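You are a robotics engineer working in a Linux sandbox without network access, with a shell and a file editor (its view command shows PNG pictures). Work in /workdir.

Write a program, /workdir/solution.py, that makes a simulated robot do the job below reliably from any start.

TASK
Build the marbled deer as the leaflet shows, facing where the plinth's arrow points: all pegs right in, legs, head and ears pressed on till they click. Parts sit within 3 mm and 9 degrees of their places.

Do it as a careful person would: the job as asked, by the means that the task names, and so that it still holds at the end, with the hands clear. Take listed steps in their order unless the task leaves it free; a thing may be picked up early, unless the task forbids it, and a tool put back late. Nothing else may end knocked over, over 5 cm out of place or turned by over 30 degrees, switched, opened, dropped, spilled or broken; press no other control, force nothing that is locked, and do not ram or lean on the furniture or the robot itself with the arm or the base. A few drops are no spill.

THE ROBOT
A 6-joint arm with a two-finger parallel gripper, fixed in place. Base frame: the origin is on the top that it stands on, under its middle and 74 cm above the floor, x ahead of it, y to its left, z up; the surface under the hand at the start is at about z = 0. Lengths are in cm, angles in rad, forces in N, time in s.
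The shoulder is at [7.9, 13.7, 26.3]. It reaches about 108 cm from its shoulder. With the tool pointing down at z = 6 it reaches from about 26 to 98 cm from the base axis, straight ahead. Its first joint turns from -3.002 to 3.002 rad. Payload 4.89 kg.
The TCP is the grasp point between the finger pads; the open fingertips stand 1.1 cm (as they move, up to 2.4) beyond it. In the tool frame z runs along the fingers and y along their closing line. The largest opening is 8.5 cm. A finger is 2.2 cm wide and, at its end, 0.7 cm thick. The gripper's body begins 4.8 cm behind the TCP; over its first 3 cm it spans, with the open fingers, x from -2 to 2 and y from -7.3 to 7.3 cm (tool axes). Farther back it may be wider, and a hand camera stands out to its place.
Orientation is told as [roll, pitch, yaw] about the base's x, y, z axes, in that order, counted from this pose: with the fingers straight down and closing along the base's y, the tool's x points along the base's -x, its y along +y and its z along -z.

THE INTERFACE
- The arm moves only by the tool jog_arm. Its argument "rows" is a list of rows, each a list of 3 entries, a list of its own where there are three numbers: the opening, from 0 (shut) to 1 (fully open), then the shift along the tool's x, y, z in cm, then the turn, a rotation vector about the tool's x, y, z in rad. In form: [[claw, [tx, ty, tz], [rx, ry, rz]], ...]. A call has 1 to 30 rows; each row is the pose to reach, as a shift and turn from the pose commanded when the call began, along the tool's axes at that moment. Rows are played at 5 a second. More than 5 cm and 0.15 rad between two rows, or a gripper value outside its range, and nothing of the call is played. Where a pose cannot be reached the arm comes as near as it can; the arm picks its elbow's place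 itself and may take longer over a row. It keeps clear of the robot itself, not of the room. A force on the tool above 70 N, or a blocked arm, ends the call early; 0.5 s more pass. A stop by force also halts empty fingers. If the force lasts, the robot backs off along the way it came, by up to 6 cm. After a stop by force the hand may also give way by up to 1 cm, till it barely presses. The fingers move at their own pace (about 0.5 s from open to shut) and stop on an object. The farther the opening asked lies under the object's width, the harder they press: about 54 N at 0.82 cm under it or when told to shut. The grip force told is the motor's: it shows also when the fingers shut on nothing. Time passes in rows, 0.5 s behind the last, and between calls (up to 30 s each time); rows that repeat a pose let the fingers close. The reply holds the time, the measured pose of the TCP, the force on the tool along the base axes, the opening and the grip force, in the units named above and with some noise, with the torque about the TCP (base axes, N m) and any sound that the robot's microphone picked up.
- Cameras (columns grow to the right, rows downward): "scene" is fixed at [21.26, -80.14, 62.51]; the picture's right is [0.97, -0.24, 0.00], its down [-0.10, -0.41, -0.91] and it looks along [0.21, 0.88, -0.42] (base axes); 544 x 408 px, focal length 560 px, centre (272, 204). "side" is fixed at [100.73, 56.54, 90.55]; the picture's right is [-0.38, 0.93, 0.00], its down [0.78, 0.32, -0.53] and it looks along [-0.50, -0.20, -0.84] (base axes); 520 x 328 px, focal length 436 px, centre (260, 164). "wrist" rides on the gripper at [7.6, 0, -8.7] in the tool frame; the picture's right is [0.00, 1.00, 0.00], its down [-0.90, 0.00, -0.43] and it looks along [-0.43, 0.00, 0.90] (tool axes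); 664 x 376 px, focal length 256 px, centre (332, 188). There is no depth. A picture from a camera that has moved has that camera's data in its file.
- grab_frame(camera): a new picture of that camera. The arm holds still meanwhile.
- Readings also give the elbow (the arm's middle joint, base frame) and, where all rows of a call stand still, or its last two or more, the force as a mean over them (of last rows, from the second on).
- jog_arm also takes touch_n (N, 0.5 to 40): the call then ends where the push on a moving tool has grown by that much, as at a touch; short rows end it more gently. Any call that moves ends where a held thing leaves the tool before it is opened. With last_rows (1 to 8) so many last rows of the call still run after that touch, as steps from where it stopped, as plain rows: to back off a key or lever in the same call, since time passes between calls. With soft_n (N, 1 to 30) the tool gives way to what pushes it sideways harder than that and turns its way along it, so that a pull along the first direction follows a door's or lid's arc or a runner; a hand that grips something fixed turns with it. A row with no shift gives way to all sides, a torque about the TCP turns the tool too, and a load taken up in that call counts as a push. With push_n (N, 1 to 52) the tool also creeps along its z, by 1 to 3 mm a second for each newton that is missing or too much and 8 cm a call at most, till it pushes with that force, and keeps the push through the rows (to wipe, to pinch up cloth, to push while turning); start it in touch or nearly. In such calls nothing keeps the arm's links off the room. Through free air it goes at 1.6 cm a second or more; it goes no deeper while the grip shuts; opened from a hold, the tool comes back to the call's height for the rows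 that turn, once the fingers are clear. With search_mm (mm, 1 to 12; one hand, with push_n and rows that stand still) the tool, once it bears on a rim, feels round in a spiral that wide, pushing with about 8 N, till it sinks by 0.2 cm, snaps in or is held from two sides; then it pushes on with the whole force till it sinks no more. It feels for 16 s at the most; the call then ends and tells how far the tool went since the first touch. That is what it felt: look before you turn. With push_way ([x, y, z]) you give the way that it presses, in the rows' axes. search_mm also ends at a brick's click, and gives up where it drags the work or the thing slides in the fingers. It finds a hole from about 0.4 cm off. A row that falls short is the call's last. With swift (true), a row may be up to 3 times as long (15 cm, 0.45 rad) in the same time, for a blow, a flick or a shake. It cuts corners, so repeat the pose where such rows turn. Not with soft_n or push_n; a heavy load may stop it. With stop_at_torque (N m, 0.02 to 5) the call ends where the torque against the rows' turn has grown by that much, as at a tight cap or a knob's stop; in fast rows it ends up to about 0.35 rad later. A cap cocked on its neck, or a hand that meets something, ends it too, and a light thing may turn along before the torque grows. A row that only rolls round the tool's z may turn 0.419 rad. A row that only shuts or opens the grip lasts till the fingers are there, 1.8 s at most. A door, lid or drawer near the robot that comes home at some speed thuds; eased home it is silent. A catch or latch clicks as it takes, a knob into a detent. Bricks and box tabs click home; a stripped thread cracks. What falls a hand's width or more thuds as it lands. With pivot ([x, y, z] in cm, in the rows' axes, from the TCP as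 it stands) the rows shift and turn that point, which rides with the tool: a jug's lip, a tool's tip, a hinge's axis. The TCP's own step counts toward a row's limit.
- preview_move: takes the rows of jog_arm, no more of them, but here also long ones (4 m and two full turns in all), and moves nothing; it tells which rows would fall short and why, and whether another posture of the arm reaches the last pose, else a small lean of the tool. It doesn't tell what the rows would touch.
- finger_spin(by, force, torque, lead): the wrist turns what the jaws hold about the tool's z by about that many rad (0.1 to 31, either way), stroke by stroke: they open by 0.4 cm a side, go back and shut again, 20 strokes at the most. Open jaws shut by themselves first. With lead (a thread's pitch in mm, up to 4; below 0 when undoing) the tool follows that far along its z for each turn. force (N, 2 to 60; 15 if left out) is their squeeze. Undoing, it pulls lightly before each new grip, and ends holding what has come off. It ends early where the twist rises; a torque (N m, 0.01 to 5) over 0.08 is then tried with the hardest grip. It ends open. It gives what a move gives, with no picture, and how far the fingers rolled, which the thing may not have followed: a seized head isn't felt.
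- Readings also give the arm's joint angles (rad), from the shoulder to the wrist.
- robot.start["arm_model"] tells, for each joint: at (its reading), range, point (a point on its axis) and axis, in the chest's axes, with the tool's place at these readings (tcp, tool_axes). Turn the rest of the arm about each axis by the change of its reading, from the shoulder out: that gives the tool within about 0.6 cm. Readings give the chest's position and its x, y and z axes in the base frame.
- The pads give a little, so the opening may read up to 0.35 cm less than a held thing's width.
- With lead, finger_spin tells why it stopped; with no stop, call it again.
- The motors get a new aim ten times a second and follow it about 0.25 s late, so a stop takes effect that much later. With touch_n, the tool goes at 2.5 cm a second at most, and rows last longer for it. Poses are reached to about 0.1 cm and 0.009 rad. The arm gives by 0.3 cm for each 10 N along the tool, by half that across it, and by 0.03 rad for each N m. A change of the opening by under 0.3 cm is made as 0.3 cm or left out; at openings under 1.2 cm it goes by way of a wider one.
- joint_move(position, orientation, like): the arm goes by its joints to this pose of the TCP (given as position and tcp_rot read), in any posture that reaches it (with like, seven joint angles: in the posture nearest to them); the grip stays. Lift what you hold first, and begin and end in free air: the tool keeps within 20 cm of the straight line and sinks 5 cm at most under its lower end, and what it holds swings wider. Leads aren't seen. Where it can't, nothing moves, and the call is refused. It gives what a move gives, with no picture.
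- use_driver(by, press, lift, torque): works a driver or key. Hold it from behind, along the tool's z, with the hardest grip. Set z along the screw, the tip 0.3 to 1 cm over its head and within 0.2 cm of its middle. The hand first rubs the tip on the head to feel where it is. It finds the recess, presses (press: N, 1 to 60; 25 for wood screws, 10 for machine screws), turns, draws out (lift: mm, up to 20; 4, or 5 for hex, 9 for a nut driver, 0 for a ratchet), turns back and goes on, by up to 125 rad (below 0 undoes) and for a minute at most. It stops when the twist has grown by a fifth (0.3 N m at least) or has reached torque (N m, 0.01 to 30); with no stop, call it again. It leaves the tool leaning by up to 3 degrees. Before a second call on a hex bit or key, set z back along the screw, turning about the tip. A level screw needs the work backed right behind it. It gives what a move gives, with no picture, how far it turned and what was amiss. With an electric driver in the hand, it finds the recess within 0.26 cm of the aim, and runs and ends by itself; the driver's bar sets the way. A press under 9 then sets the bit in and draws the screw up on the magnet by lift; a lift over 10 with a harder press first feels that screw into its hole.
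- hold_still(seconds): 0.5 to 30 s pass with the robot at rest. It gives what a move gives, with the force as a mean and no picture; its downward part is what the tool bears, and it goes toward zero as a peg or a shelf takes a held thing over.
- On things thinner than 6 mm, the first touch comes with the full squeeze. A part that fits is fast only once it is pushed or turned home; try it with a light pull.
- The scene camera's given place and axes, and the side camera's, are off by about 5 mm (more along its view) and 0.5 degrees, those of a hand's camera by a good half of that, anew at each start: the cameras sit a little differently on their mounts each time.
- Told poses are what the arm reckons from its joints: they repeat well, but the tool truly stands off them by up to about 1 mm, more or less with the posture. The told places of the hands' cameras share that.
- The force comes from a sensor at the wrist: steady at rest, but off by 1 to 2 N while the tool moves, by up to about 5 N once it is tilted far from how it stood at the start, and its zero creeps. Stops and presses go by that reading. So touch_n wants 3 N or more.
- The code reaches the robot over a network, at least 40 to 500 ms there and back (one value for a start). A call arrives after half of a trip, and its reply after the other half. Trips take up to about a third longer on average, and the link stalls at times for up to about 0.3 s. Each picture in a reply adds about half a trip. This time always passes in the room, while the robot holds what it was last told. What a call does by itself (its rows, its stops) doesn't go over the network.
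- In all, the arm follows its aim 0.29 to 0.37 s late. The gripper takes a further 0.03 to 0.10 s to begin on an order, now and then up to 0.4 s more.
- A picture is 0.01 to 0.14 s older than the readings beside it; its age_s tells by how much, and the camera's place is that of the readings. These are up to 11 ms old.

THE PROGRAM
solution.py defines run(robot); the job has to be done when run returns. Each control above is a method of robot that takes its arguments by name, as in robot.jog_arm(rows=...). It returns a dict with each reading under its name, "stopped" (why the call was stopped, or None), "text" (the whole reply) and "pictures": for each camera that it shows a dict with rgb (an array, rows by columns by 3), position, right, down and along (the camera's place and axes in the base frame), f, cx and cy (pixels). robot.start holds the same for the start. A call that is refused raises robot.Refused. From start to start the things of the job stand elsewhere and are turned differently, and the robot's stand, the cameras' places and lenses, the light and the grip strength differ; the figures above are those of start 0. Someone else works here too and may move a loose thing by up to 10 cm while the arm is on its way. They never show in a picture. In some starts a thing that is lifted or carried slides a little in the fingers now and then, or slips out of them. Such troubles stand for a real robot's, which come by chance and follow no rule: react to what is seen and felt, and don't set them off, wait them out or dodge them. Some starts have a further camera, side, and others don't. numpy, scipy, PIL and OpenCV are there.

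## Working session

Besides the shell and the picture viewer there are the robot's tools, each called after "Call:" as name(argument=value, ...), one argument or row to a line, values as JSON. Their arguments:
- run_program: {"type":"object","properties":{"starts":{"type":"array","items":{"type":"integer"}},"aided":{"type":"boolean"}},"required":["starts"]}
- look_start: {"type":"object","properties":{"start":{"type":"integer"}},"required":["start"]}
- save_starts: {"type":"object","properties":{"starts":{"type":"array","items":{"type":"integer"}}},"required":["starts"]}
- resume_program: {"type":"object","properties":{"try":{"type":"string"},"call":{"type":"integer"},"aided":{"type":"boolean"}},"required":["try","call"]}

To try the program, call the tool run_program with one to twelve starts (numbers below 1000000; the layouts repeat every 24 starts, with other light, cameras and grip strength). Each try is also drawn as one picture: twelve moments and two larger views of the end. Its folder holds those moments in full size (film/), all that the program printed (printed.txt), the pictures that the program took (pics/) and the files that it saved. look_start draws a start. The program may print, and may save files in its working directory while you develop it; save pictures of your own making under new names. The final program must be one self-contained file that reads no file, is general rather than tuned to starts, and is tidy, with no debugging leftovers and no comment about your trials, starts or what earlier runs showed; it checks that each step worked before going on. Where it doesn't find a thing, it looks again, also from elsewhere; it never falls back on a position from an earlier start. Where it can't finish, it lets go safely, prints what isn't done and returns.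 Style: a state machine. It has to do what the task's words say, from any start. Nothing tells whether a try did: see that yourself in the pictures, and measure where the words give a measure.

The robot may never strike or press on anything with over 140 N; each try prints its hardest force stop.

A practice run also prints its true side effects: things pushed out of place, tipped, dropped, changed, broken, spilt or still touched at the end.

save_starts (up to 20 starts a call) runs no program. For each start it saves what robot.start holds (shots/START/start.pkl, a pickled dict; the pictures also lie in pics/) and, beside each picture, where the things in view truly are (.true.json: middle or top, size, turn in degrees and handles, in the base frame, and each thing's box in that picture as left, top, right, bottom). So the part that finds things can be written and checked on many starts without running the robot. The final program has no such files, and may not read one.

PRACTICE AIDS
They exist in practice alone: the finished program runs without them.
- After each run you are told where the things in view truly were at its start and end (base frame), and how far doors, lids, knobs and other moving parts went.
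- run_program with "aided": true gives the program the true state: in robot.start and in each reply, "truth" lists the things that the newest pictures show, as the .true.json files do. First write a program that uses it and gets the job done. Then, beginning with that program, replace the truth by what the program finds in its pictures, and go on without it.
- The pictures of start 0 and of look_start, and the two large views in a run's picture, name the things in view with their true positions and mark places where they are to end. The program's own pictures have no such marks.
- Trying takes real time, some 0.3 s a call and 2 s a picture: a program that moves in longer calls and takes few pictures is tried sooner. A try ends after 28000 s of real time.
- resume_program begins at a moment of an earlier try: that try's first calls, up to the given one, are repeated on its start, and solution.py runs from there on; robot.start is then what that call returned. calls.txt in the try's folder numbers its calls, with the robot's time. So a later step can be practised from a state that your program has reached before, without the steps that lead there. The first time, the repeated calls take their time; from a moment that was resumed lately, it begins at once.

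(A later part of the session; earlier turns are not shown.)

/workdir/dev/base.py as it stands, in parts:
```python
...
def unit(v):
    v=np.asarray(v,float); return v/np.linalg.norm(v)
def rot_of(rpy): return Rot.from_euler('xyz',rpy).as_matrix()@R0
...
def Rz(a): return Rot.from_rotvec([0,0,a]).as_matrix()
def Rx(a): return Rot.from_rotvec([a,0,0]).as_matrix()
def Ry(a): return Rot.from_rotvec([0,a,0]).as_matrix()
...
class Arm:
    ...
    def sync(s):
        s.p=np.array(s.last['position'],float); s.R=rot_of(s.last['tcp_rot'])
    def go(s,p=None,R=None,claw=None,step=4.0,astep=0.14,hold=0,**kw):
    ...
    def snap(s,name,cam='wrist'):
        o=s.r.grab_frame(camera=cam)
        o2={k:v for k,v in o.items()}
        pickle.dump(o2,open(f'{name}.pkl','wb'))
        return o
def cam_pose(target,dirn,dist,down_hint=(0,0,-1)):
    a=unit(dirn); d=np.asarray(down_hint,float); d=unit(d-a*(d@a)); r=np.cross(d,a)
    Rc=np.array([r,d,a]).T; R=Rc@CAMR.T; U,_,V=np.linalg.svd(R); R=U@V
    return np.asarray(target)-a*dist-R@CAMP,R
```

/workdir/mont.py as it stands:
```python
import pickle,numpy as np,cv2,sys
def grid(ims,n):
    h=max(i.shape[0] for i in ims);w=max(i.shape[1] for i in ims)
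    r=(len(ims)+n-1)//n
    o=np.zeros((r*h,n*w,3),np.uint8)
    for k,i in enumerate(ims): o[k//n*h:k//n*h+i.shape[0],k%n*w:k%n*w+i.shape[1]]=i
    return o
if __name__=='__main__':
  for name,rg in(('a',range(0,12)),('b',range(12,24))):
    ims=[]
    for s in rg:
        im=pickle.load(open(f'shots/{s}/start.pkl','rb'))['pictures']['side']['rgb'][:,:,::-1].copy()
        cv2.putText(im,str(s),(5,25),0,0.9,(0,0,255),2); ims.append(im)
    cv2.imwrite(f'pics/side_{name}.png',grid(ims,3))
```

```bash
cd /workdir; ls runs/004_start4 runs/004_start4/*; cat runs/004_start4/calls.txt; head -c 600 runs/004_start4/printed.txt; echo; grep -n "dict_keys" -A12 runs/004_start4/printed.txt | cut -c1-300 | head -50
cat dev/base.py > solution.py; cat >> solution.py <<'E'
def run(robot):
    a=Arm(robot)
    L=[t for t in robot.start['truth'] if t['name']=='leaflet'][0]
    c=np.array(L['centre']); c[2]=0; Q=Rz(np.radians(L['yaw']))
    up=unit([0,13.4,26.5]); n=np.array([0,up[2],-up[1]])
    a.go(a.p+[0,0,10])
    for i,(u,v,d) in enumerate([(0,16,32),(-15,21,17),(-5,21,17),(5,21,17),(15,21,17),(15,12,17),(5,12,17),(-5,12,17),(-15,12,17),(-15,4,17),(-5,4,17),(5,4,17),(15,4,17)]):
        t=c+Q@(np.array([u,-9.65,0])+up*v)
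        p,R=cam_pose(t,Q@n,d,(0,0,1))
        if i==0: a.go([p[0],p[1],a.p[2]],R)
        a.go(p,R); a.snap(f'leaf{i}')
E
```

```text
runs/004_start4/calls.txt
runs/004_start4/film.png
runs/004_start4/printed.txt
runs/004_start4/solution.py
runs/004_start4/t.pkl

runs/004_start4:
calls.txt
film
film.png
pics
printed.txt
solution.py
t.pkl

runs/004_start4/film:
00_0s.png
01_0s.png
02_0s.png
03_0s.png
04_0s.png
05_0s.png
06_2s.png
07_2s.png
08_2s.png
09_2s.png
10_2s.png
11_2s.png

runs/004_start4/pics:
000_scene.json
000_scene.png
000_side.json
000_side.png
000_wrist.json
000_wrist.png
002_wrist.json
002_wrist.png
1 1.1 s jog_arm
2 1.3 s grab_frame
3 1.7 s preview_move
dict_keys(['stopped', 'text', 'time_s', 'position', 'tcp_rot', 'force', 'torque', 'width', 'finger_force', 'joint angles', 'elbow', 'chest position', 'chest axes', 'truth', 'pictures', 'arm_model'])
[{'name': 'deer plinth', 'centre': [17.6, 55.7, 1.6], 'size': [13.0, 13.0, 3.2], 'yaw': 114.0, 'tilt': 0, 'foot_top_z': [0.0, 3.2]}, {'name': 'deer body', 'centre': [21.0, 20.6, 4.6], 'size': [8.1, 5.7, 9.2], 'yaw': -28.0, 'tilt': 0, 'foot_top_z': [0.0, 9.2]}, {'name': 'bell collar', 'centre': [33.9, 44.7, 0.6], 'size': [5.0, 6.0, 1.1], 'yaw': 147.0, 'tilt': 0, 'foot_top_z': [0.0, 1.1]}, {'name': '
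1:dict_keys(['stopped', 'text', 'time_s', 'position', 'tcp_rot', 'force', 'torque', 'width', 'finger_force', 'joint angles', 'elbow', 'chest position', 'chest axes', 'truth', 'pictures', 'arm_model'])
2-[{'name': 'deer plinth', 'centre': [17.6, 55.7, 1.6], 'size': [13.0, 13.0, 3.2], 'yaw': 114.0, 'tilt': 0, 'foot_top_z': [0.0, 3.2]}, {'name': 'deer body', 'centre': [21.0, 20.6, 4.6], 'size': [8.1, 5.7, 9.2], 'yaw': -28.0, 'tilt': 0, 'foot_top_z': [0.0, 9.2]}, {'name': 'bell collar', 'centre': [33
3:dict_keys(['stopped', 'text', 'time_s', 'position', 'tcp_rot', 'force', 'torque', 'width', 'finger_force', 'joint angles', 'elbow', "joints allow a turn about the tool's z of", 'chest position', 'chest axes', 'truth', 'pictures']) time_s: 1.1
4-position: [-3.8, 59.94, 30.5]
5-tcp_rot: [0.001, 0.0, 0.0]
6-force: [-0.6, 0.6, -0.1]
7-torque: [-0.09, -0.08, 0.01]
8-width: 8.5
9-finger_force: 0.0
10-joint angles: [1.51, 0.286, 0.0, 1.606, 1.894, 1.571, 1.511]
11-elbow: [6.01, 12.01, 67.08]
12-joints allow a turn about the tool's z of: [1.396, -4.538]
13-chest position: [-0.01, -0.01, 26.31]
14-chest axes: [[1.0, 0.0, 0.0], [0.0, 1.0, 0.0], [0.0, 0.0, 1.0]] []
15:dict_keys(['stopped', 'text', 'taken', 'truth', 'pictures']) taken
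16-{'stopped': None, 'text': 'every row is in reach', 'every row is in reach': '', 'truth': [{'name': 'deer plinth', 'centre': [17.6, 55.7, 1.6], 'size': [13.0, 13.0, 3.2], 'yaw': 114.0, 'tilt': 0, 'foot_top_z': [0.0, 3.2]}, {'name': 'deer body', 'centre': [21.0, 20.6, 4.6], 'size': [8.1, 5.7, 9.2],
```

Call:
run_program(
  starts=[4],
  aided=true,
)

```text
start 4: the program ran to its end; ended at 33 s after 28 calls; force stops 0; side effects: none; picture: runs/005_start4/film.png
truly, at the start (base frame, cm): deer plinth middle [17.6, 55.7, 1.6], turned 114.0 degrees; deer body middle [21.0, 20.6, 4.6], turned -28.0 degrees; bell collar middle [33.9, 44.7, 0.6], turned 147.0 degrees; deer antler middle [13.2, 79.1, 4.3], turned 81.0 degrees; deer arm middle [-12.5, 89.8, 2.7], turned -1.0 degrees; deer antler middle [14.0, 83.6, 4.3], turned -99.0 degrees; deer arm middle [35.9, 62.4, 2.7], turned -39.0 degrees; deer muzzle middle [35.5, 55.7, 1.3], turned 94.0 degrees; deer tail middle [-3.3, 80.4, 1.0], turned -147.0 degrees; deer leg middle [12.9, 39.9, 1.6], turned 90.0 degrees; deer leg middle [20.7, 30.1, 1.6], turned -136.0 degrees; deer head middle [4.4, 40.8, 3.4], turned -94.0 degrees; deer ear middle [2.9, 59.5, 0.5], turned 3.0 degrees; deer ear middle [11.9, 90.3, 0.5], turned -42.0 degrees; leaflet middle [-12.6, 47.8, 13.3], turned 83.0 degrees; parts block middle [16.8, 80.9, 1.2], turned 81.0 degrees
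truly, at the end (base frame, cm): deer plinth middle [17.6, 55.7, 1.6], turned 114.0 degrees; deer body middle [21.0, 20.6, 4.6], turned -28.0 degrees; bell collar middle [33.9, 44.7, 0.6], turned 147.0 degrees; deer antler middle [13.2, 79.1, 4.3], turned 81.0 degrees; deer arm middle [-12.5, 89.8, 2.7], turned -1.0 degrees; deer antler middle [14.0, 83.6, 4.3], turned -99.0 degrees; deer arm middle [35.9, 62.4, 2.7], turned -39.0 degrees; deer muzzle middle [35.5, 55.7, 1.3], turned 94.0 degrees; deer tail middle [-3.3, 80.4, 1.0], turned -147.0 degrees; deer leg middle [12.9, 39.9, 1.6], turned 90.0 degrees; deer leg middle [20.7, 30.1, 1.6], turned -136.0 degrees; deer head middle [4.4, 40.8, 3.4], turned -94.0 degrees; deer ear middle [2.9, 59.5, 0.5], turned 3.0 degrees; parts block middle [16.8, 80.9, 1.2], turned 81.0 degrees; leaflet middle [-12.6, 47.8, 13.3], turned 83.0 degrees
, 3.021]
force: [-0.4, 1.3, -0.2]
torque: [-0.12, 0.0, 0.12]
width: 8.5
finger_force: 0.0
joint angles: [1.082, 0.157, 0.0, 2.278, 2.171, 0.96, -2.019]
elbow: [8.51, 6.22, 68.28]
joints allow a turn about the tool's z of: [5.061, -1.047]
chest position: [-0.01, -0.01, 26.31]
chest axes: [[1.0, 0.0, 0.0], [0.0, 1.0, 0.0], [0.0, 0.0, 1.0]]
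short 5.437648319625645 time_s: 24.5
position: [-2.1, 35.2, 16.63]
tcp_rot: [-0.009, -0.658, 3.021]
force: [-0.6, 1.6, -0.4]
torque: [-0.12, -0.01, 0.14]
width: 8.5
finger_force: 0.1
joint angles: [0.969, -0.098, 0.0, 2.52, 2.087, 0.993, -2.149]
elbow: [3.11, -2.99, 68.58]
joints allow a turn about the tool's z of: [5.061, -0.873]
chest position: [-0.01, -0.01, 26.31]
chest axes: [[1.0, 0.0, 0.0], [0.0, 1.0, 0.0], [0.0, 0.0, 1.0]]
short 5.440303358960747 time_s: 26.3
position: [1.5, 34.72, 9.62]
tcp_rot: [-0.004, -0.658, 3.021]
force: [-0.1, 1.1, 0.1]
torque: [-0.08, -0.01, 0.11]
width: 8.5
finger_force: 0.1
joint angles: [0.869, 0.148, 0.0, 2.567, 2.318, 1.031, -2.262]
elbow: [9.5, 5.18, 68.3]
joints allow a turn about the tool's z of: [5.236, -0.698]
chest position: [-0.01, -0.01, 26.31]
chest axes: [[1.0, 0.0, 0.0], [0.0, 1.0, 0.0], [0.0, 0.0, 1.0]]
short 5.46642581445024 time_s: 28.2
position: [2.74, 44.67, 9.57]
tcp_rot: [-0.002, -0.656, 3.021]
force: [0.2, 0.8, -0.2]
torque: [-0.04, 0.05, 0.08]
width: 8.5
finger_force: 0.1
joint angles: [1.004, 0.339, 0.0, 2.307, 2.327, 0.988, -2.114]
elbow: [13.01, 12.3, 66.4]
joints allow a turn about the tool's z of: [5.061, -0.873]
chest position: [-0.01, -0.01, 26.31]
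chest axes: [[1.0, 0.0, 0.0], [0.0, 1.0, 0.0], [0.0, 0.0, 1.0]]
short 5.433445796823503 time_s: 30.1
position: [3.92, 54.59, 9.58]
tcp_rot: [-0.002, -0.656, 3.021]
force: [0.2, 1.6, -0.8]
torque: [-0.12, 0.1, 0.16]
width: 8.5
finger_force: 0.0
joint angles: [1.087, 0.503, 0.0, 2.03, 2.267, 0.962, -2.018]
elbow: [14.87, 18.5, 63.51]
joints allow a turn about the tool's z of: [5.061, -1.047]
chest position: [-0.01, -0.01, 26.31]
chest axes: [[1.0, 0.0, 0.0], [0.0, 1.0, 0.0], [0.0, 0.0, 1.0]]
short 5.413343997962646 time_s: 32.1
position: [5.14, 64.48, 9.58]
tcp_rot: [-0.002, -0.656, 3.021]
force: [0.1, 1.6, -1.3]
torque: [-0.12, 0.13, 0.14]
width: 8.5
finger_force: 0.1
joint angles: [1.143, 0.667, 0.0, 1.724, 2.164, 0.949, -1.95]
elbow: [16.29, 24.21, 59.71]
joints allow a turn about the tool's z of: [4.887, -1.047]
chest position: [-0.01, -0.01, 26.31]
chest axes: [[1.0, 0.0, 0.0], [0.0, 1.0, 0.0], [0.0, 0.0, 1.0]]
```

```bash
cd /workdir; head -16 runs/005_start4/printed.txt | cut -c1-200; python3 - <<'E'
import pickle,cv2,numpy as np
from mont import grid
ims=[]
for i in range(13):
    p=pickle.load(open(f'runs/005_start4/leaf{i}.pkl','rb'))['pictures']['wrist']
    im=cv2.rotate(p['rgb'][:,:,::-1].copy(),cv2.ROTATE_180); ims.append(im)
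cv2.imwrite('pics/leaf0.png',cv2.resize(ims[0],None,fx=2,fy=2,interpolation=cv2.INTER_CUBIC))
cv2.imwrite('pics/leafs.png',grid([i[60:340,180:480] for i in ims[1:]],4))
E
```

```text
short 5.448184160974977 time_s: 10.8
position: [-6.08, 35.64, 24.69]
tcp_rot: [-0.005, -0.656, 3.021]
force: [-0.2, 1.5, -0.8]
torque: [-0.11, 0.08, 0.15]
width: 8.5
finger_force: 0.1
joint angles: [1.087, -0.284, 0.0, 2.41, 1.864, 0.962, -2.014]
elbow: [-0.2, -10.19, 67.09]
out of reach, approached as far as the arm can: row 5 (row 5: the arm would meet the robot's body; short by 1.8 cm and 0.0 rad)
joints allow a turn about the tool's z of: [5.061, -1.047]
chest position: [-0.01, -0.01, 26.31]
chest axes: [[1.0, 0.0, 0.0], [0.0, 1.0, 0.0], [0.0, 0.0, 1.0]]
short 5.45368083694195 time_s: 12.7
position: [-4.89, 45.61, 24.71]
tcp_rot: [-0.002, -0.656, 3.021]
```

View /workdir/pics/leaf0.png

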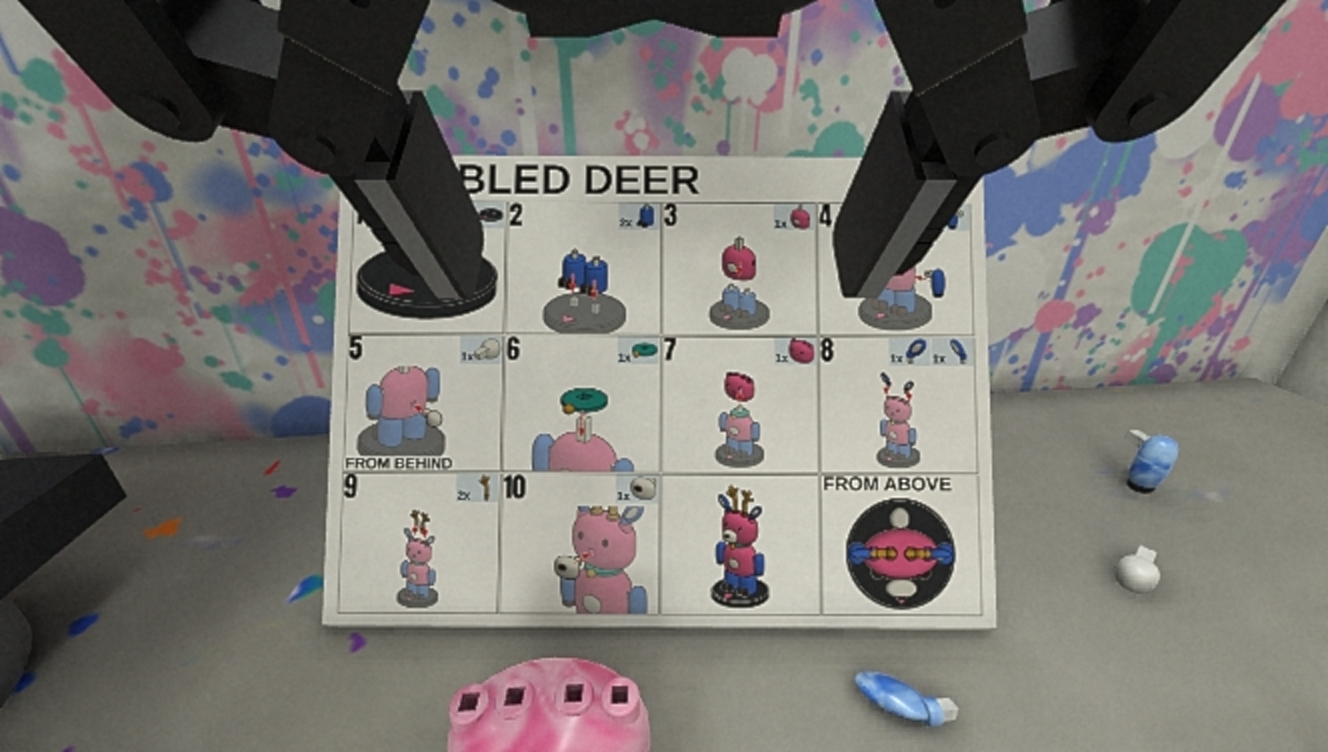

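View /workdir/pics/leafs.png

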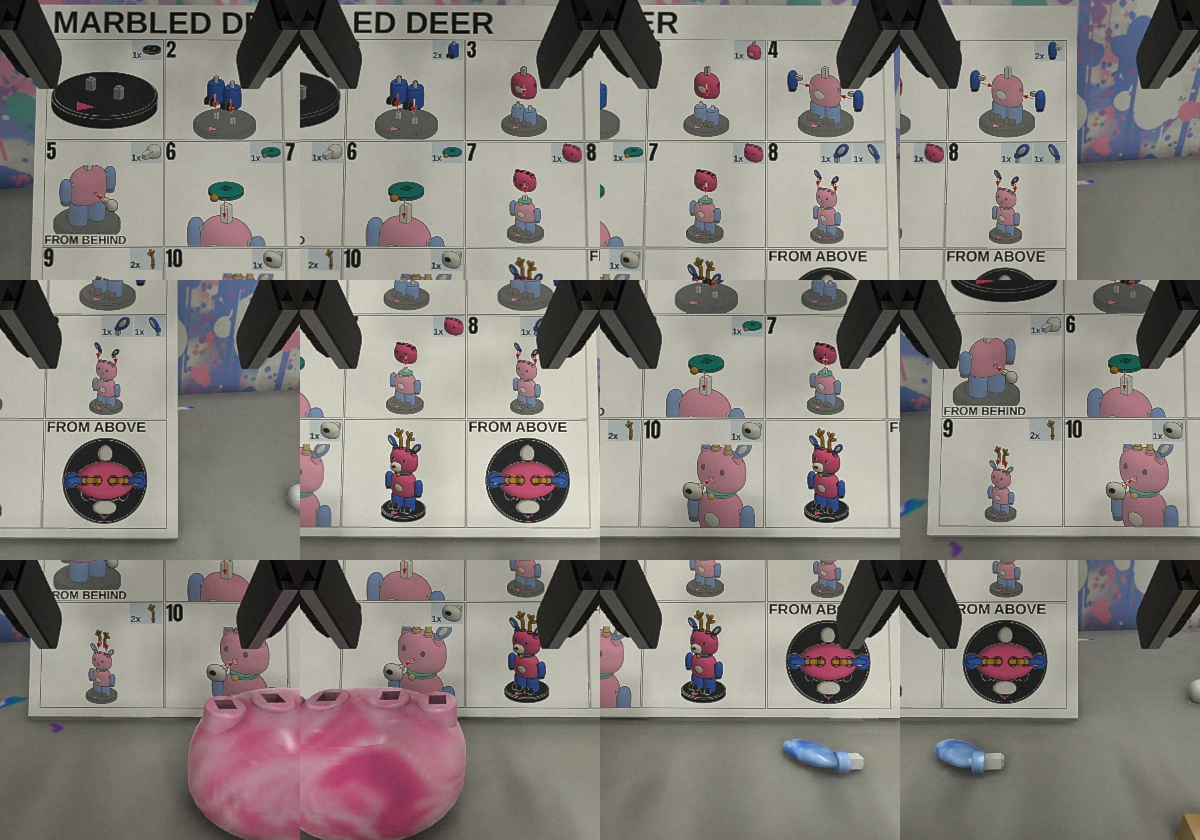

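```bash
cd /workdir; cat > dev/tri.py <<'E'
import numpy as np,pickle
def ray(p,uv):
    d=p['right']*(uv[0]-p['cx'])/p['f']+p['down']*(uv[1]-p['cy'])/p['f']+p['along']; return p['position'],d/np.linalg.norm(d)
def tri(obs):
    A=np.zeros((3,3));b=np.zeros(3)
    for p,uv in obs:
        o,d=ray(p,uv);M=np.eye(3)-np.outer(d,d);A+=M;b+=M@o
    return np.linalg.solve(A,b)
def proj(p,X):
    d=np.asarray(X)-p['position'];z=d@p['along'];return np.stack([p['cx']+p['f']*(d@p['right'])/z,p['cy']+p['f']*(d@p['down'])/z],-1)
E
python3 - <<'E'
import sys;sys.path.insert(0,'dev')
from tri import *;from base import *
P=[pickle.load(open(f'runs/005_start4/leaf{i}.pkl','rb'))['pictures']['wrist'] for i in range(13)]
s=cv2.SIFT_create();F=[s.detectAndCompute(cv2.cvtColor(p['rgb'],cv2.COLOR_RGB2GRAY),None) for p in P]
X=[]
for i,j in[(1,3),(2,4),(5,7),(6,8),(2,7),(3,6),(0,6),(0,7)]:
    for m,n in cv2.BFMatcher().knnMatch(F[i][1],F[j][1],k=2):
        if m.distance<.6*n.distance:
            a=F[i][0][m.queryIdx].pt;b=F[j][0][m.trainIdx].pt
            x=tri([(P[i],a),(P[j],b)])
            if np.linalg.norm(proj(P[i],x)-a)<1.5:X.append(x)
X=(np.array(X)-[-12.6,47.8,0])@Rz(np.radians(83))
X=X[(abs(X[:,0])<20)&(X[:,2]>2)&(X[:,2]<26)&(abs(X[:,1])<10)]
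for k in range(5):
    c=np.polyfit(X[:,2],X[:,1],1);r=X[:,1]-np.polyval(c,X[:,2]);X=X[abs(r)<2*r.std()]
print(c,r.std(),len(X))
E
python3 -c "
import cv2;print(cv2.imread('runs/005_start4/film/05_15s.png') is None)"; ls runs/005_start4/film
```

```text
[ 0.57972204 -9.8372843 ] 0.04965616996346814 973
True
00_0s.png
01_7s.png
02_7s.png
03_13s.png
04_13s.png
05_19s.png
06_19s.png
07_25s.png
08_25s.png
09_30s.png
10_30s.png
11_33s.png[ WARN:0@0.006] global loadsave.cpp:275 findDecoder imread_('runs/005_start4/film/05_15s.png'): can't open/read file: check file path/integrity
```

View /workdir/runs/005_start4/film.png

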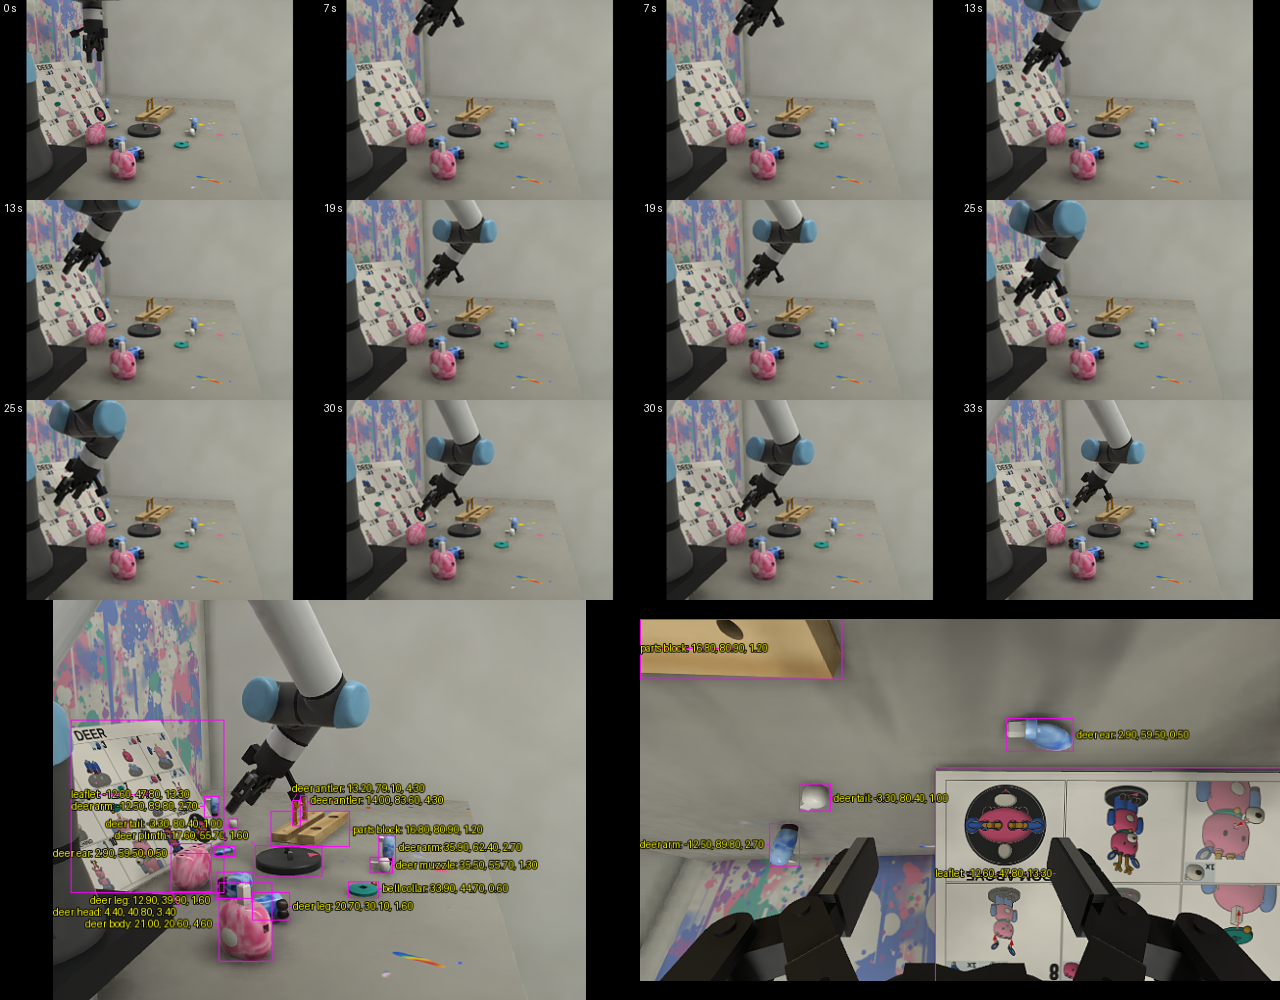

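```bash
cd /workdir; python3 - <<'E'
import pickle,numpy as np
from scipy.spatial.transform import Rotation as Rot
np.set_printoptions(precision=3,suppress=True,linewidth=150)
for s in (0,1,5,14,21):
    d=pickle.load(open(f'shots/{s}/start.pkl','rb')); m=d['arm_model']
    P=np.array(m['point']);A=np.array(m['axis']);t=np.array(m['tcp']);T=np.array(m['tool_axes']).T
    for j in (0,1,3,4,5,6):
        R=Rot.from_rotvec(-A[j]/np.linalg.norm(A[j])*m['at'][j]).as_matrix();c=P[j].copy()
        P[j+1:]=(P[j+1:]-c)@R.T+c;A[j+1:]=A[j+1:]@R.T;t=R@(t-c)+c;T=R@T
    print(s,d['chest position'],d['chest axes'][0],m['range'][0],d['joint angles'])
    if s in(0,5):print(np.c_[P,A],t,T)
E
```

```text
0 [-0.01, 0.02, 26.28] [1.0, 0.0002, 0.0] [-2.96706, 2.96706] [-0.136, 0.103, 0.0, 1.972, 2.073, 1.571, -0.136]
[[ 6.     0.     0.     0.     0.     1.   ]
 [ 6.003 13.799  0.    -0.     1.     0.   ]
 [ 6.003 13.799  0.     0.     0.     0.   ]
 [ 5.996  0.696 42.501 -0.     1.    -0.   ]
 [ 5.997  0.696 81.703  0.    -1.     0.   ]
 [ 5.999 13.395 81.703 -1.    -0.     0.   ]
 [15.998 23.388 81.705 -0.     1.     0.   ]] [15.998 37.598 81.709] [[-1. -0. -0.]
 [-0. -0.  1.]
 [-0.  1.  0.]]
1 [0.0, -0.01, 26.3] [1.0, -0.0002, 0.0] [-2.96706, 2.96706] [0.632, 0.042, 0.0, 1.876, 1.922, 1.571, 0.634]
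5 [0.01, -0.0, 26.3] [1.0, 0.0, 0.0] [-2.96706, 2.96706] [-1.805, 0.218, 0.0, 1.583, 1.801, 1.571, -1.803]
[[ 6.     0.     0.     0.     0.     1.   ]
 [ 5.998 13.804  0.     0.     1.     0.   ]
 [ 5.998 13.804  0.     0.     0.     0.   ]
 [ 5.997  0.701 42.502  0.     1.     0.   ]
 [ 5.995  0.699 81.703 -0.    -1.    -0.   ]
 [ 5.998 13.403 81.703 -1.     0.    -0.   ]
 [15.997 23.395 81.703  0.     1.    -0.   ]] [16.002 37.605 81.706] [[-1. -0.  0.]
 [ 0.  0.  1.]
 [-0.  1. -0.]]
14 [0.01, -0.02, 26.3] [1.0, 0.0, 0.0] [-2.96706, 2.96706] [-0.567, 0.244, 0.0, 1.827, 2.072, 1.573, -0.567]
21 [-0.0, -0.01, 26.3] [1.0, -0.0002, 0.0] [-2.96706, 2.96706] [0.944, 0.131, 0.0, 1.822, 1.953, 1.571, 0.946]
```

```bash
cd /workdir; cat >> dev/base.py <<'E'
LIM=np.array([[-2.96,2.96],[-1.65,1.95],[0.04,2.86],[-1.15,4.76],[-2.96,2.96],[-3.05,3.05]])
T0=np.array([[-1.,0,0],[0,0,1],[0,1,0]])
def ik(p,R):
    W=p-24.2*R[:,2]-[6,0,26.3]; r=np.hypot(W[0],W[1])
    if r<14: return None
    q1=np.arctan2(W[1],W[0])-np.arcsin(13.4/r); B=Rz(q1); z=B.T@R[:,2]; w=B.T@W
    q5=np.arccos(np.clip(z[1],-1,1)); ph=np.arctan2(-z[0],-z[2])
    x,h=w[0]-10*np.cos(ph),w[2]+10*np.sin(ph); c=(x*x+h*h-42.5**2-39.2**2)/(2*42.5*39.2)
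    if abs(c)>1: return None
    q3=np.arccos(c); q2=np.arctan2(x,h)-np.arctan2(39.2*np.sin(q3),42.5+39.2*c)
    M=(B@Ry(ph)@Rx(-q5)).T@R@T0.T
    return np.array([q1,q2,q3,q2+q3-ph,q5,np.arctan2(M[0,2],M[0,0])])
def fk(q):
    B=Rz(q[0]); o=np.array([6,0,26.3]); ph=q[1]+q[2]-q[3]
    el=Ry(q[1])@[0,0,42.5]; w1=el+Ry(q[1]+q[2])@[0,0,39.2]; W=w1+Ry(ph)@[10,13.4,0]
    R=B@Ry(ph)@Rx(-q[4])@Ry(q[5])@T0
    return o+B@W+24.2*R[:,2],R,[o+B@v for v in (el,w1,w1+[0,13.4,0],W)]
def hand_pts(w=8.5):
    P=[]
    for s in(-1,1):
        for z in(1.5,0,-1.5,-3):P.append([0,s*(w/2+.4),z,1.2])
        P+=[[0,s*5.5,-5,2],[0,s*5.3,-7,2.2],[0,s*3,-7,2.5]]
    P+=[[0,0,-7.5,3],[0,0,-11,4.5],[0,0,-15,4.5],[0,0,-19,4.5],[0,0,-24,6],[8.5,0,-10.5,3.2],[5,0,-13,2]]
    return np.array(P)
def clearance(p,R,things):
    q=ik(p,R)
    if q is None or (q<LIM[:,0]+.05).any() or (q>LIM[:,1]-.05).any() or q[2]>2.45 or abs(q[4]-1.57)>1.25 or q[2]<.3: return -9
    H=hand_pts(); X=p+H[:,:3]@R.T; r=H[:,3]
    _,_,J=fk(q)
    for a,b in zip(J[:-1],J[1:]):
        X=np.r_[X,np.linspace(a,b,6)]; r=np.r_[r,[6.5]*6]
    c=(X[:,2]-r).min()
    for t in things:
        l=(X-t['centre'])@Rz(np.radians(t['yaw'])); s=np.array(t['size'])/2
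        if t['tilt']>30: s=np.array([s.max(),s.max(),t['foot_top_z'][1]-t['centre'][2]])
        d=np.linalg.norm(np.maximum(abs(l)-s,0),axis=1)
        if t['name']=='leaflet': d=np.maximum(d,-(l[:,1]-.58*X[:,2]+9.84)*.866)
        c=min(c,(d-r).min())
    return c
def travel(a,p,R,things,z=None):
    q0=ik(a.p,a.R); q1=ik(p,R)
    for lift in (0,4,8,12,18,25,32):
        pa=a.p+[0,0,lift]; pb=p+[0,0,lift]; qa=ik(pa,a.R); qb=ik(pb,R)
        if qa is None or qb is None: continue
        n=int(max(abs(qb-qa)[:3].max()/.04,abs(qb-qa).max()/.08))+2
        path=[(a.p+[0,0,h],a.R) for h in np.arange(3,lift+.1,3)]+[fk(qa+(qb-qa)*k/n)[:2] for k in range(n+1)]+[(p+[0,0,h],R) for h in np.arange(lift-3,0,-3)]+[(p,R)]
        if min(clearance(*x,things) for x in path)>0.3: break
    else: return False
    while path:
        seg,path=path[:30],path[30:]
        rows=[[a.claw,(a.R.T@(x-a.p)).tolist(),Rot.from_matrix(a.R.T@Q).as_rotvec().tolist()] for x,Q in seg]
        rows=rows[:1+sum(np.cumprod([np.linalg.norm(r[2])<3 for r in rows[1:]]))]
        path=seg[len(rows):]+path
        a.last=a.r.jog_arm(rows=rows,swift=True); a.p,a.R=seg[len(rows)-1]
        if a.last['stopped'] or np.linalg.norm(a.last['position']-a.p)>.6:
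            print('trouble',a.last['stopped'],a.last['text'][-420:-170]); a.sync(); return False
    return True
E
python3 - <<'E'
import sys;sys.path.insert(0,'dev')
from base import *
for s in (0,1,5):
    d=pickle.load(open(f'shots/{s}/start.pkl','rb'));q=ik(np.array(d['position']),rot_of(d['tcp_rot']));print(q.round(3),d['joint angles'],fk(q)[0])
print(ik(np.array([-3.8+0,35.2,16.63])+[1.7,0,0],rot_of([-0.009, -0.658, 3.021])))
E
cat dev/base.py > solution.py; cat >> solution.py <<'E'
def run(robot):
    a=Arm(robot)
    T=robot.start['truth']
    L=[t for t in T if t['name']=='leaflet'][0]
    c=np.array(L['centre']); c[2]=0; Q=Rz(np.radians(L['yaw']))
    up=unit([0,.58,1]); n=np.array([0,up[2],-up[1]])
    a.go(a.p+[0,0,5])
    for i,(u,v) in enumerate([(15,14),(15,23),(5,23),(-5,23),(-15,23),(-15,14),(-5,14),(5,14),(-15,5),(-5,5),(5,5),(15,5)]):
        t=c+Q@(np.array([u,-9.84,0])+up*v)
        z=Q@n; x=-Q@up if v>10 else Q@up
        for x in (Q@up,-Q@up,Q[:,0],-Q[:,0]):
            R=np.array([x,np.cross(z,x),z]).T
            p=t-z*3.6-x*6.6
            if clearance(p,R,T)>.4 and travel(a,p,R,T):
                a.snap(f'leaf{i}'); break
    for k,t in enumerate(T):
        if t['name'] in('leaflet','parts block'): continue
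        n=0
        for el in (70,32):
            for az in np.arange(0,360,45 if el<50 else 90):
                az=np.radians(az+t['yaw']); e=np.radians(el)
                dirn=np.array([np.cos(az)*np.cos(e),np.sin(az)*np.cos(e),-np.sin(e)])
                ok=False
                for dist in (12,13,14,16,18):
                    for hint in ((0,0,1),):
                        p,R=cam_pose(t['centre'],dirn,dist+max(0,max(t['size'])/2-3),hint)
                        if clearance(p,R,T)>.8 and travel(a,p,R,T): ok=True; break
                    if ok: break
                if ok: a.snap(f"{t['name'].split()[1]}_{k}_{n:02d}"); n+=1
        print(t['name'],n,end='; ')
    pickle.dump(T,open('truth.pkl','wb'))
E
```

```text
[-0.136  0.102  1.972  2.074  1.571 -0.136] [-0.136, 0.103, 0.0, 1.972, 2.073, 1.571, -0.136] [56.04  6.67 25.47]
[0.632 0.042 1.876 1.922 1.57  0.634] [0.632, 0.042, 0.0, 1.876, 1.922, 1.571, 0.634] [37.4  39.59 31.22]
[-1.804  0.219  1.582  1.801  1.571 -1.804] [-1.805, 0.218, 0.0, 1.583, 1.801, 1.571, -1.803] [  5.76 -58.94  34.65]
[ 0.96854122 -0.09752804  2.5216065   2.08921347  0.99308744 -2.14975254]
```

Call:
run_program(
  starts=[4],
  aided=true,
)

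```text
start 4: the program ran to its end; ended at 792 s after 255 calls; force stops 0; side effects: none; picture: runs/006_start4/film.png
truly, at the start (base frame, cm): deer plinth middle [17.6, 55.7, 1.6], turned 114.0 degrees; deer body middle [21.0, 20.6, 4.6], turned -28.0 degrees; bell collar middle [33.9, 44.7, 0.6], turned 147.0 degrees; deer antler middle [13.2, 79.1, 4.3], turned 81.0 degrees; deer arm middle [-12.5, 89.8, 2.7], turned -1.0 degrees; deer antler middle [14.0, 83.6, 4.3], turned -99.0 degrees; deer arm middle [35.9, 62.4, 2.7], turned -39.0 degrees; deer muzzle middle [35.5, 55.7, 1.3], turned 94.0 degrees; deer tail middle [-3.3, 80.4, 1.0], turned -147.0 degrees; deer leg middle [12.9, 39.9, 1.6], turned 90.0 degrees; deer leg middle [20.7, 30.1, 1.6], turned -136.0 degrees; deer head middle [4.4, 40.8, 3.4], turned -94.0 degrees; deer ear middle [2.9, 59.5, 0.5], turned 3.0 degrees; deer ear middle [11.9, 90.3, 0.5], turned -42.0 degrees; leaflet middle [-12.6, 47.8, 13.3], turned 83.0 degrees; parts block middle [16.8, 80.9, 1.2], turned 81.0 degrees
truly, at the end (base frame, cm): deer plinth middle [17.6, 55.7, 1.6], turned 114.0 degrees; deer body middle [21.0, 20.6, 4.6], turned -28.0 degrees; bell collar middle [33.9, 44.7, 0.6], turned 147.0 degrees; deer antler middle [13.2, 79.1, 4.3], turned 81.0 degrees; deer arm middle [-12.5, 89.8, 2.7], turned -1.0 degrees; deer antler middle [14.0, 83.6, 4.3], turned -99.0 degrees; deer arm middle [35.9, 62.4, 2.7], turned -39.0 degrees; deer muzzle middle [35.5, 55.7, 1.3], turned 94.0 degrees; deer tail middle [-3.3, 80.4, 1.0], turned -147.0 degrees; deer leg middle [12.9, 39.9, 1.6], turned 90.0 degrees; deer leg middle [20.7, 30.1, 1.6], turned -136.0 degrees; deer head middle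 [4.4, 40.8, 3.4], turned -94.0 degrees; deer ear middle [2.9, 59.5, 0.5], turned 3.0 degrees; deer ear middle [11.9, 90.3, 0.5], turned -42.0 degrees; parts block middle [16.8, 80.9, 1.2], turned 81.0 degrees
deer plinth 11; deer body 2; bell collar 12; deer antler 10; deer arm 3; deer antler 8; deer arm 10; deer muzzle 10; deer tail 6; deer leg 5; deer leg 3; deer head 5; deer ear 8; deer ear 3;
```

```bash
cd /workdir; cat > dev/show.py <<'E'
import sys,glob,pickle,cv2,numpy as np
sys.path.insert(0,'/workdir');sys.path.insert(0,'/workdir/dev')
from mont import grid
def crops(pat,h=70,sc=3,n=4,out='pics/o.png',c=(332,188)):
    ims=[]
    fs=sorted(sum([glob.glob(p) for p in pat.split(',')],[]))
    for f in fs:
        p=pickle.load(open(f,'rb'))['pictures']['wrist']
        im=p['rgb'][c[1]-h:c[1]+h,c[0]-h:c[0]+h,::-1]
        im=cv2.resize(cv2.rotate(im,cv2.ROTATE_180),None,fx=sc,fy=sc,interpolation=cv2.INTER_CUBIC)
        cv2.putText(im,f.split('/')[-1][:-4],(3,14),0,.5,(0,255,255),1);ims.append(im)
    cv2.imwrite(out,grid(ims,n))
if __name__=='__main__':
    crops(sys.argv[1],int(sys.argv[2]),float(sys.argv[3]),int(sys.argv[4]))
E
python3 - <<'E'
import sys,glob;sys.path.insert(0,'dev')
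from tri import *;from base import *;from mont import grid
c=np.array([-12.6,47.8,0]);Q=Rz(np.radians(83));up=unit([0,.58,1])
ims=[]
for i,(u,v) in enumerate([(15,14),(15,23),(5,23),(-5,23),(-15,23),(-15,14),(-5,14),(5,14),(-15,5),(-5,5),(5,5),(15,5)]):
    if not os.path.exists(f'runs/006_start4/leaf{i}.pkl'): print('no',i);continue
    if i in(4,6,7):continue
    p=pickle.load(open(f'runs/006_start4/leaf{i}.pkl','rb'))['pictures']['wrist']
    U,V=np.meshgrid(np.linspace(u-5.3,u+5.3,480),np.linspace(v+4.8,v-4.3,412))
    X=c+(np.stack([U,0*U-9.84,0*U],-1)+V[...,None]*up)@Q.T
    m=proj(p,X).astype(np.float32)
    ims.append(cv2.remap(p['rgb'][:,:,::-1].copy(),m[...,0],m[...,1],cv2.INTER_CUBIC))
cv2.imwrite('pics/leafs.png',grid(ims,3))
E
```

```text
no 5
no 8
no 9
```

View /workdir/pics/leafs.png

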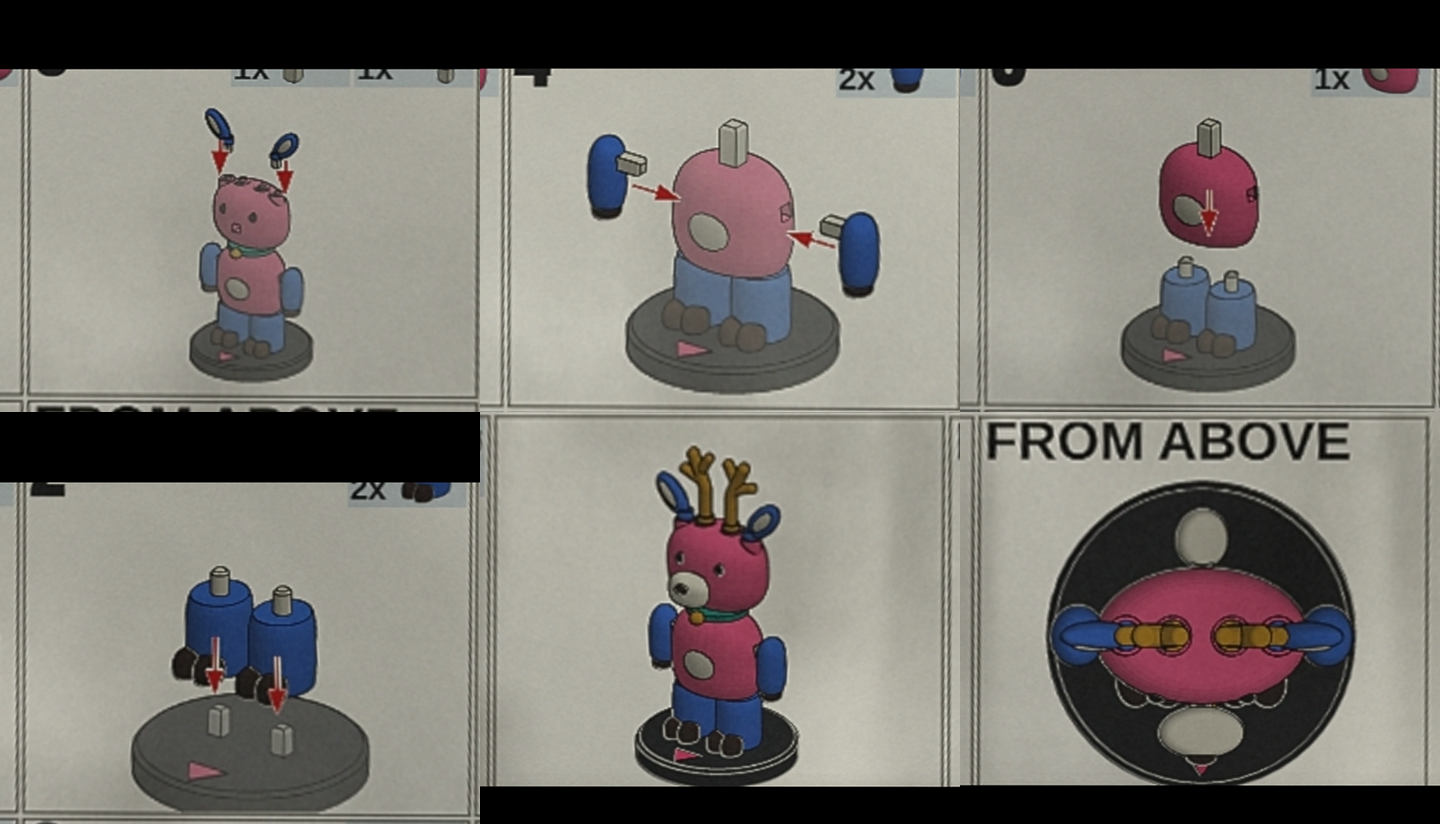

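```bash
cd /workdir; R=runs/006_start4; python3 - <<'E'
import sys;sys.path.insert(0,'dev')
from show import *
R='runs/006_start4/'
crops(R+'ear_*',55,2.6,6,'pics/o1.png')
crops(R+'leg_*',75,2.4,4,'pics/o2.png')
crops(R+'head_*,'+R+'body_*',120,1.5,4,'pics/o3.png')
E
```

```text
(no output)
```

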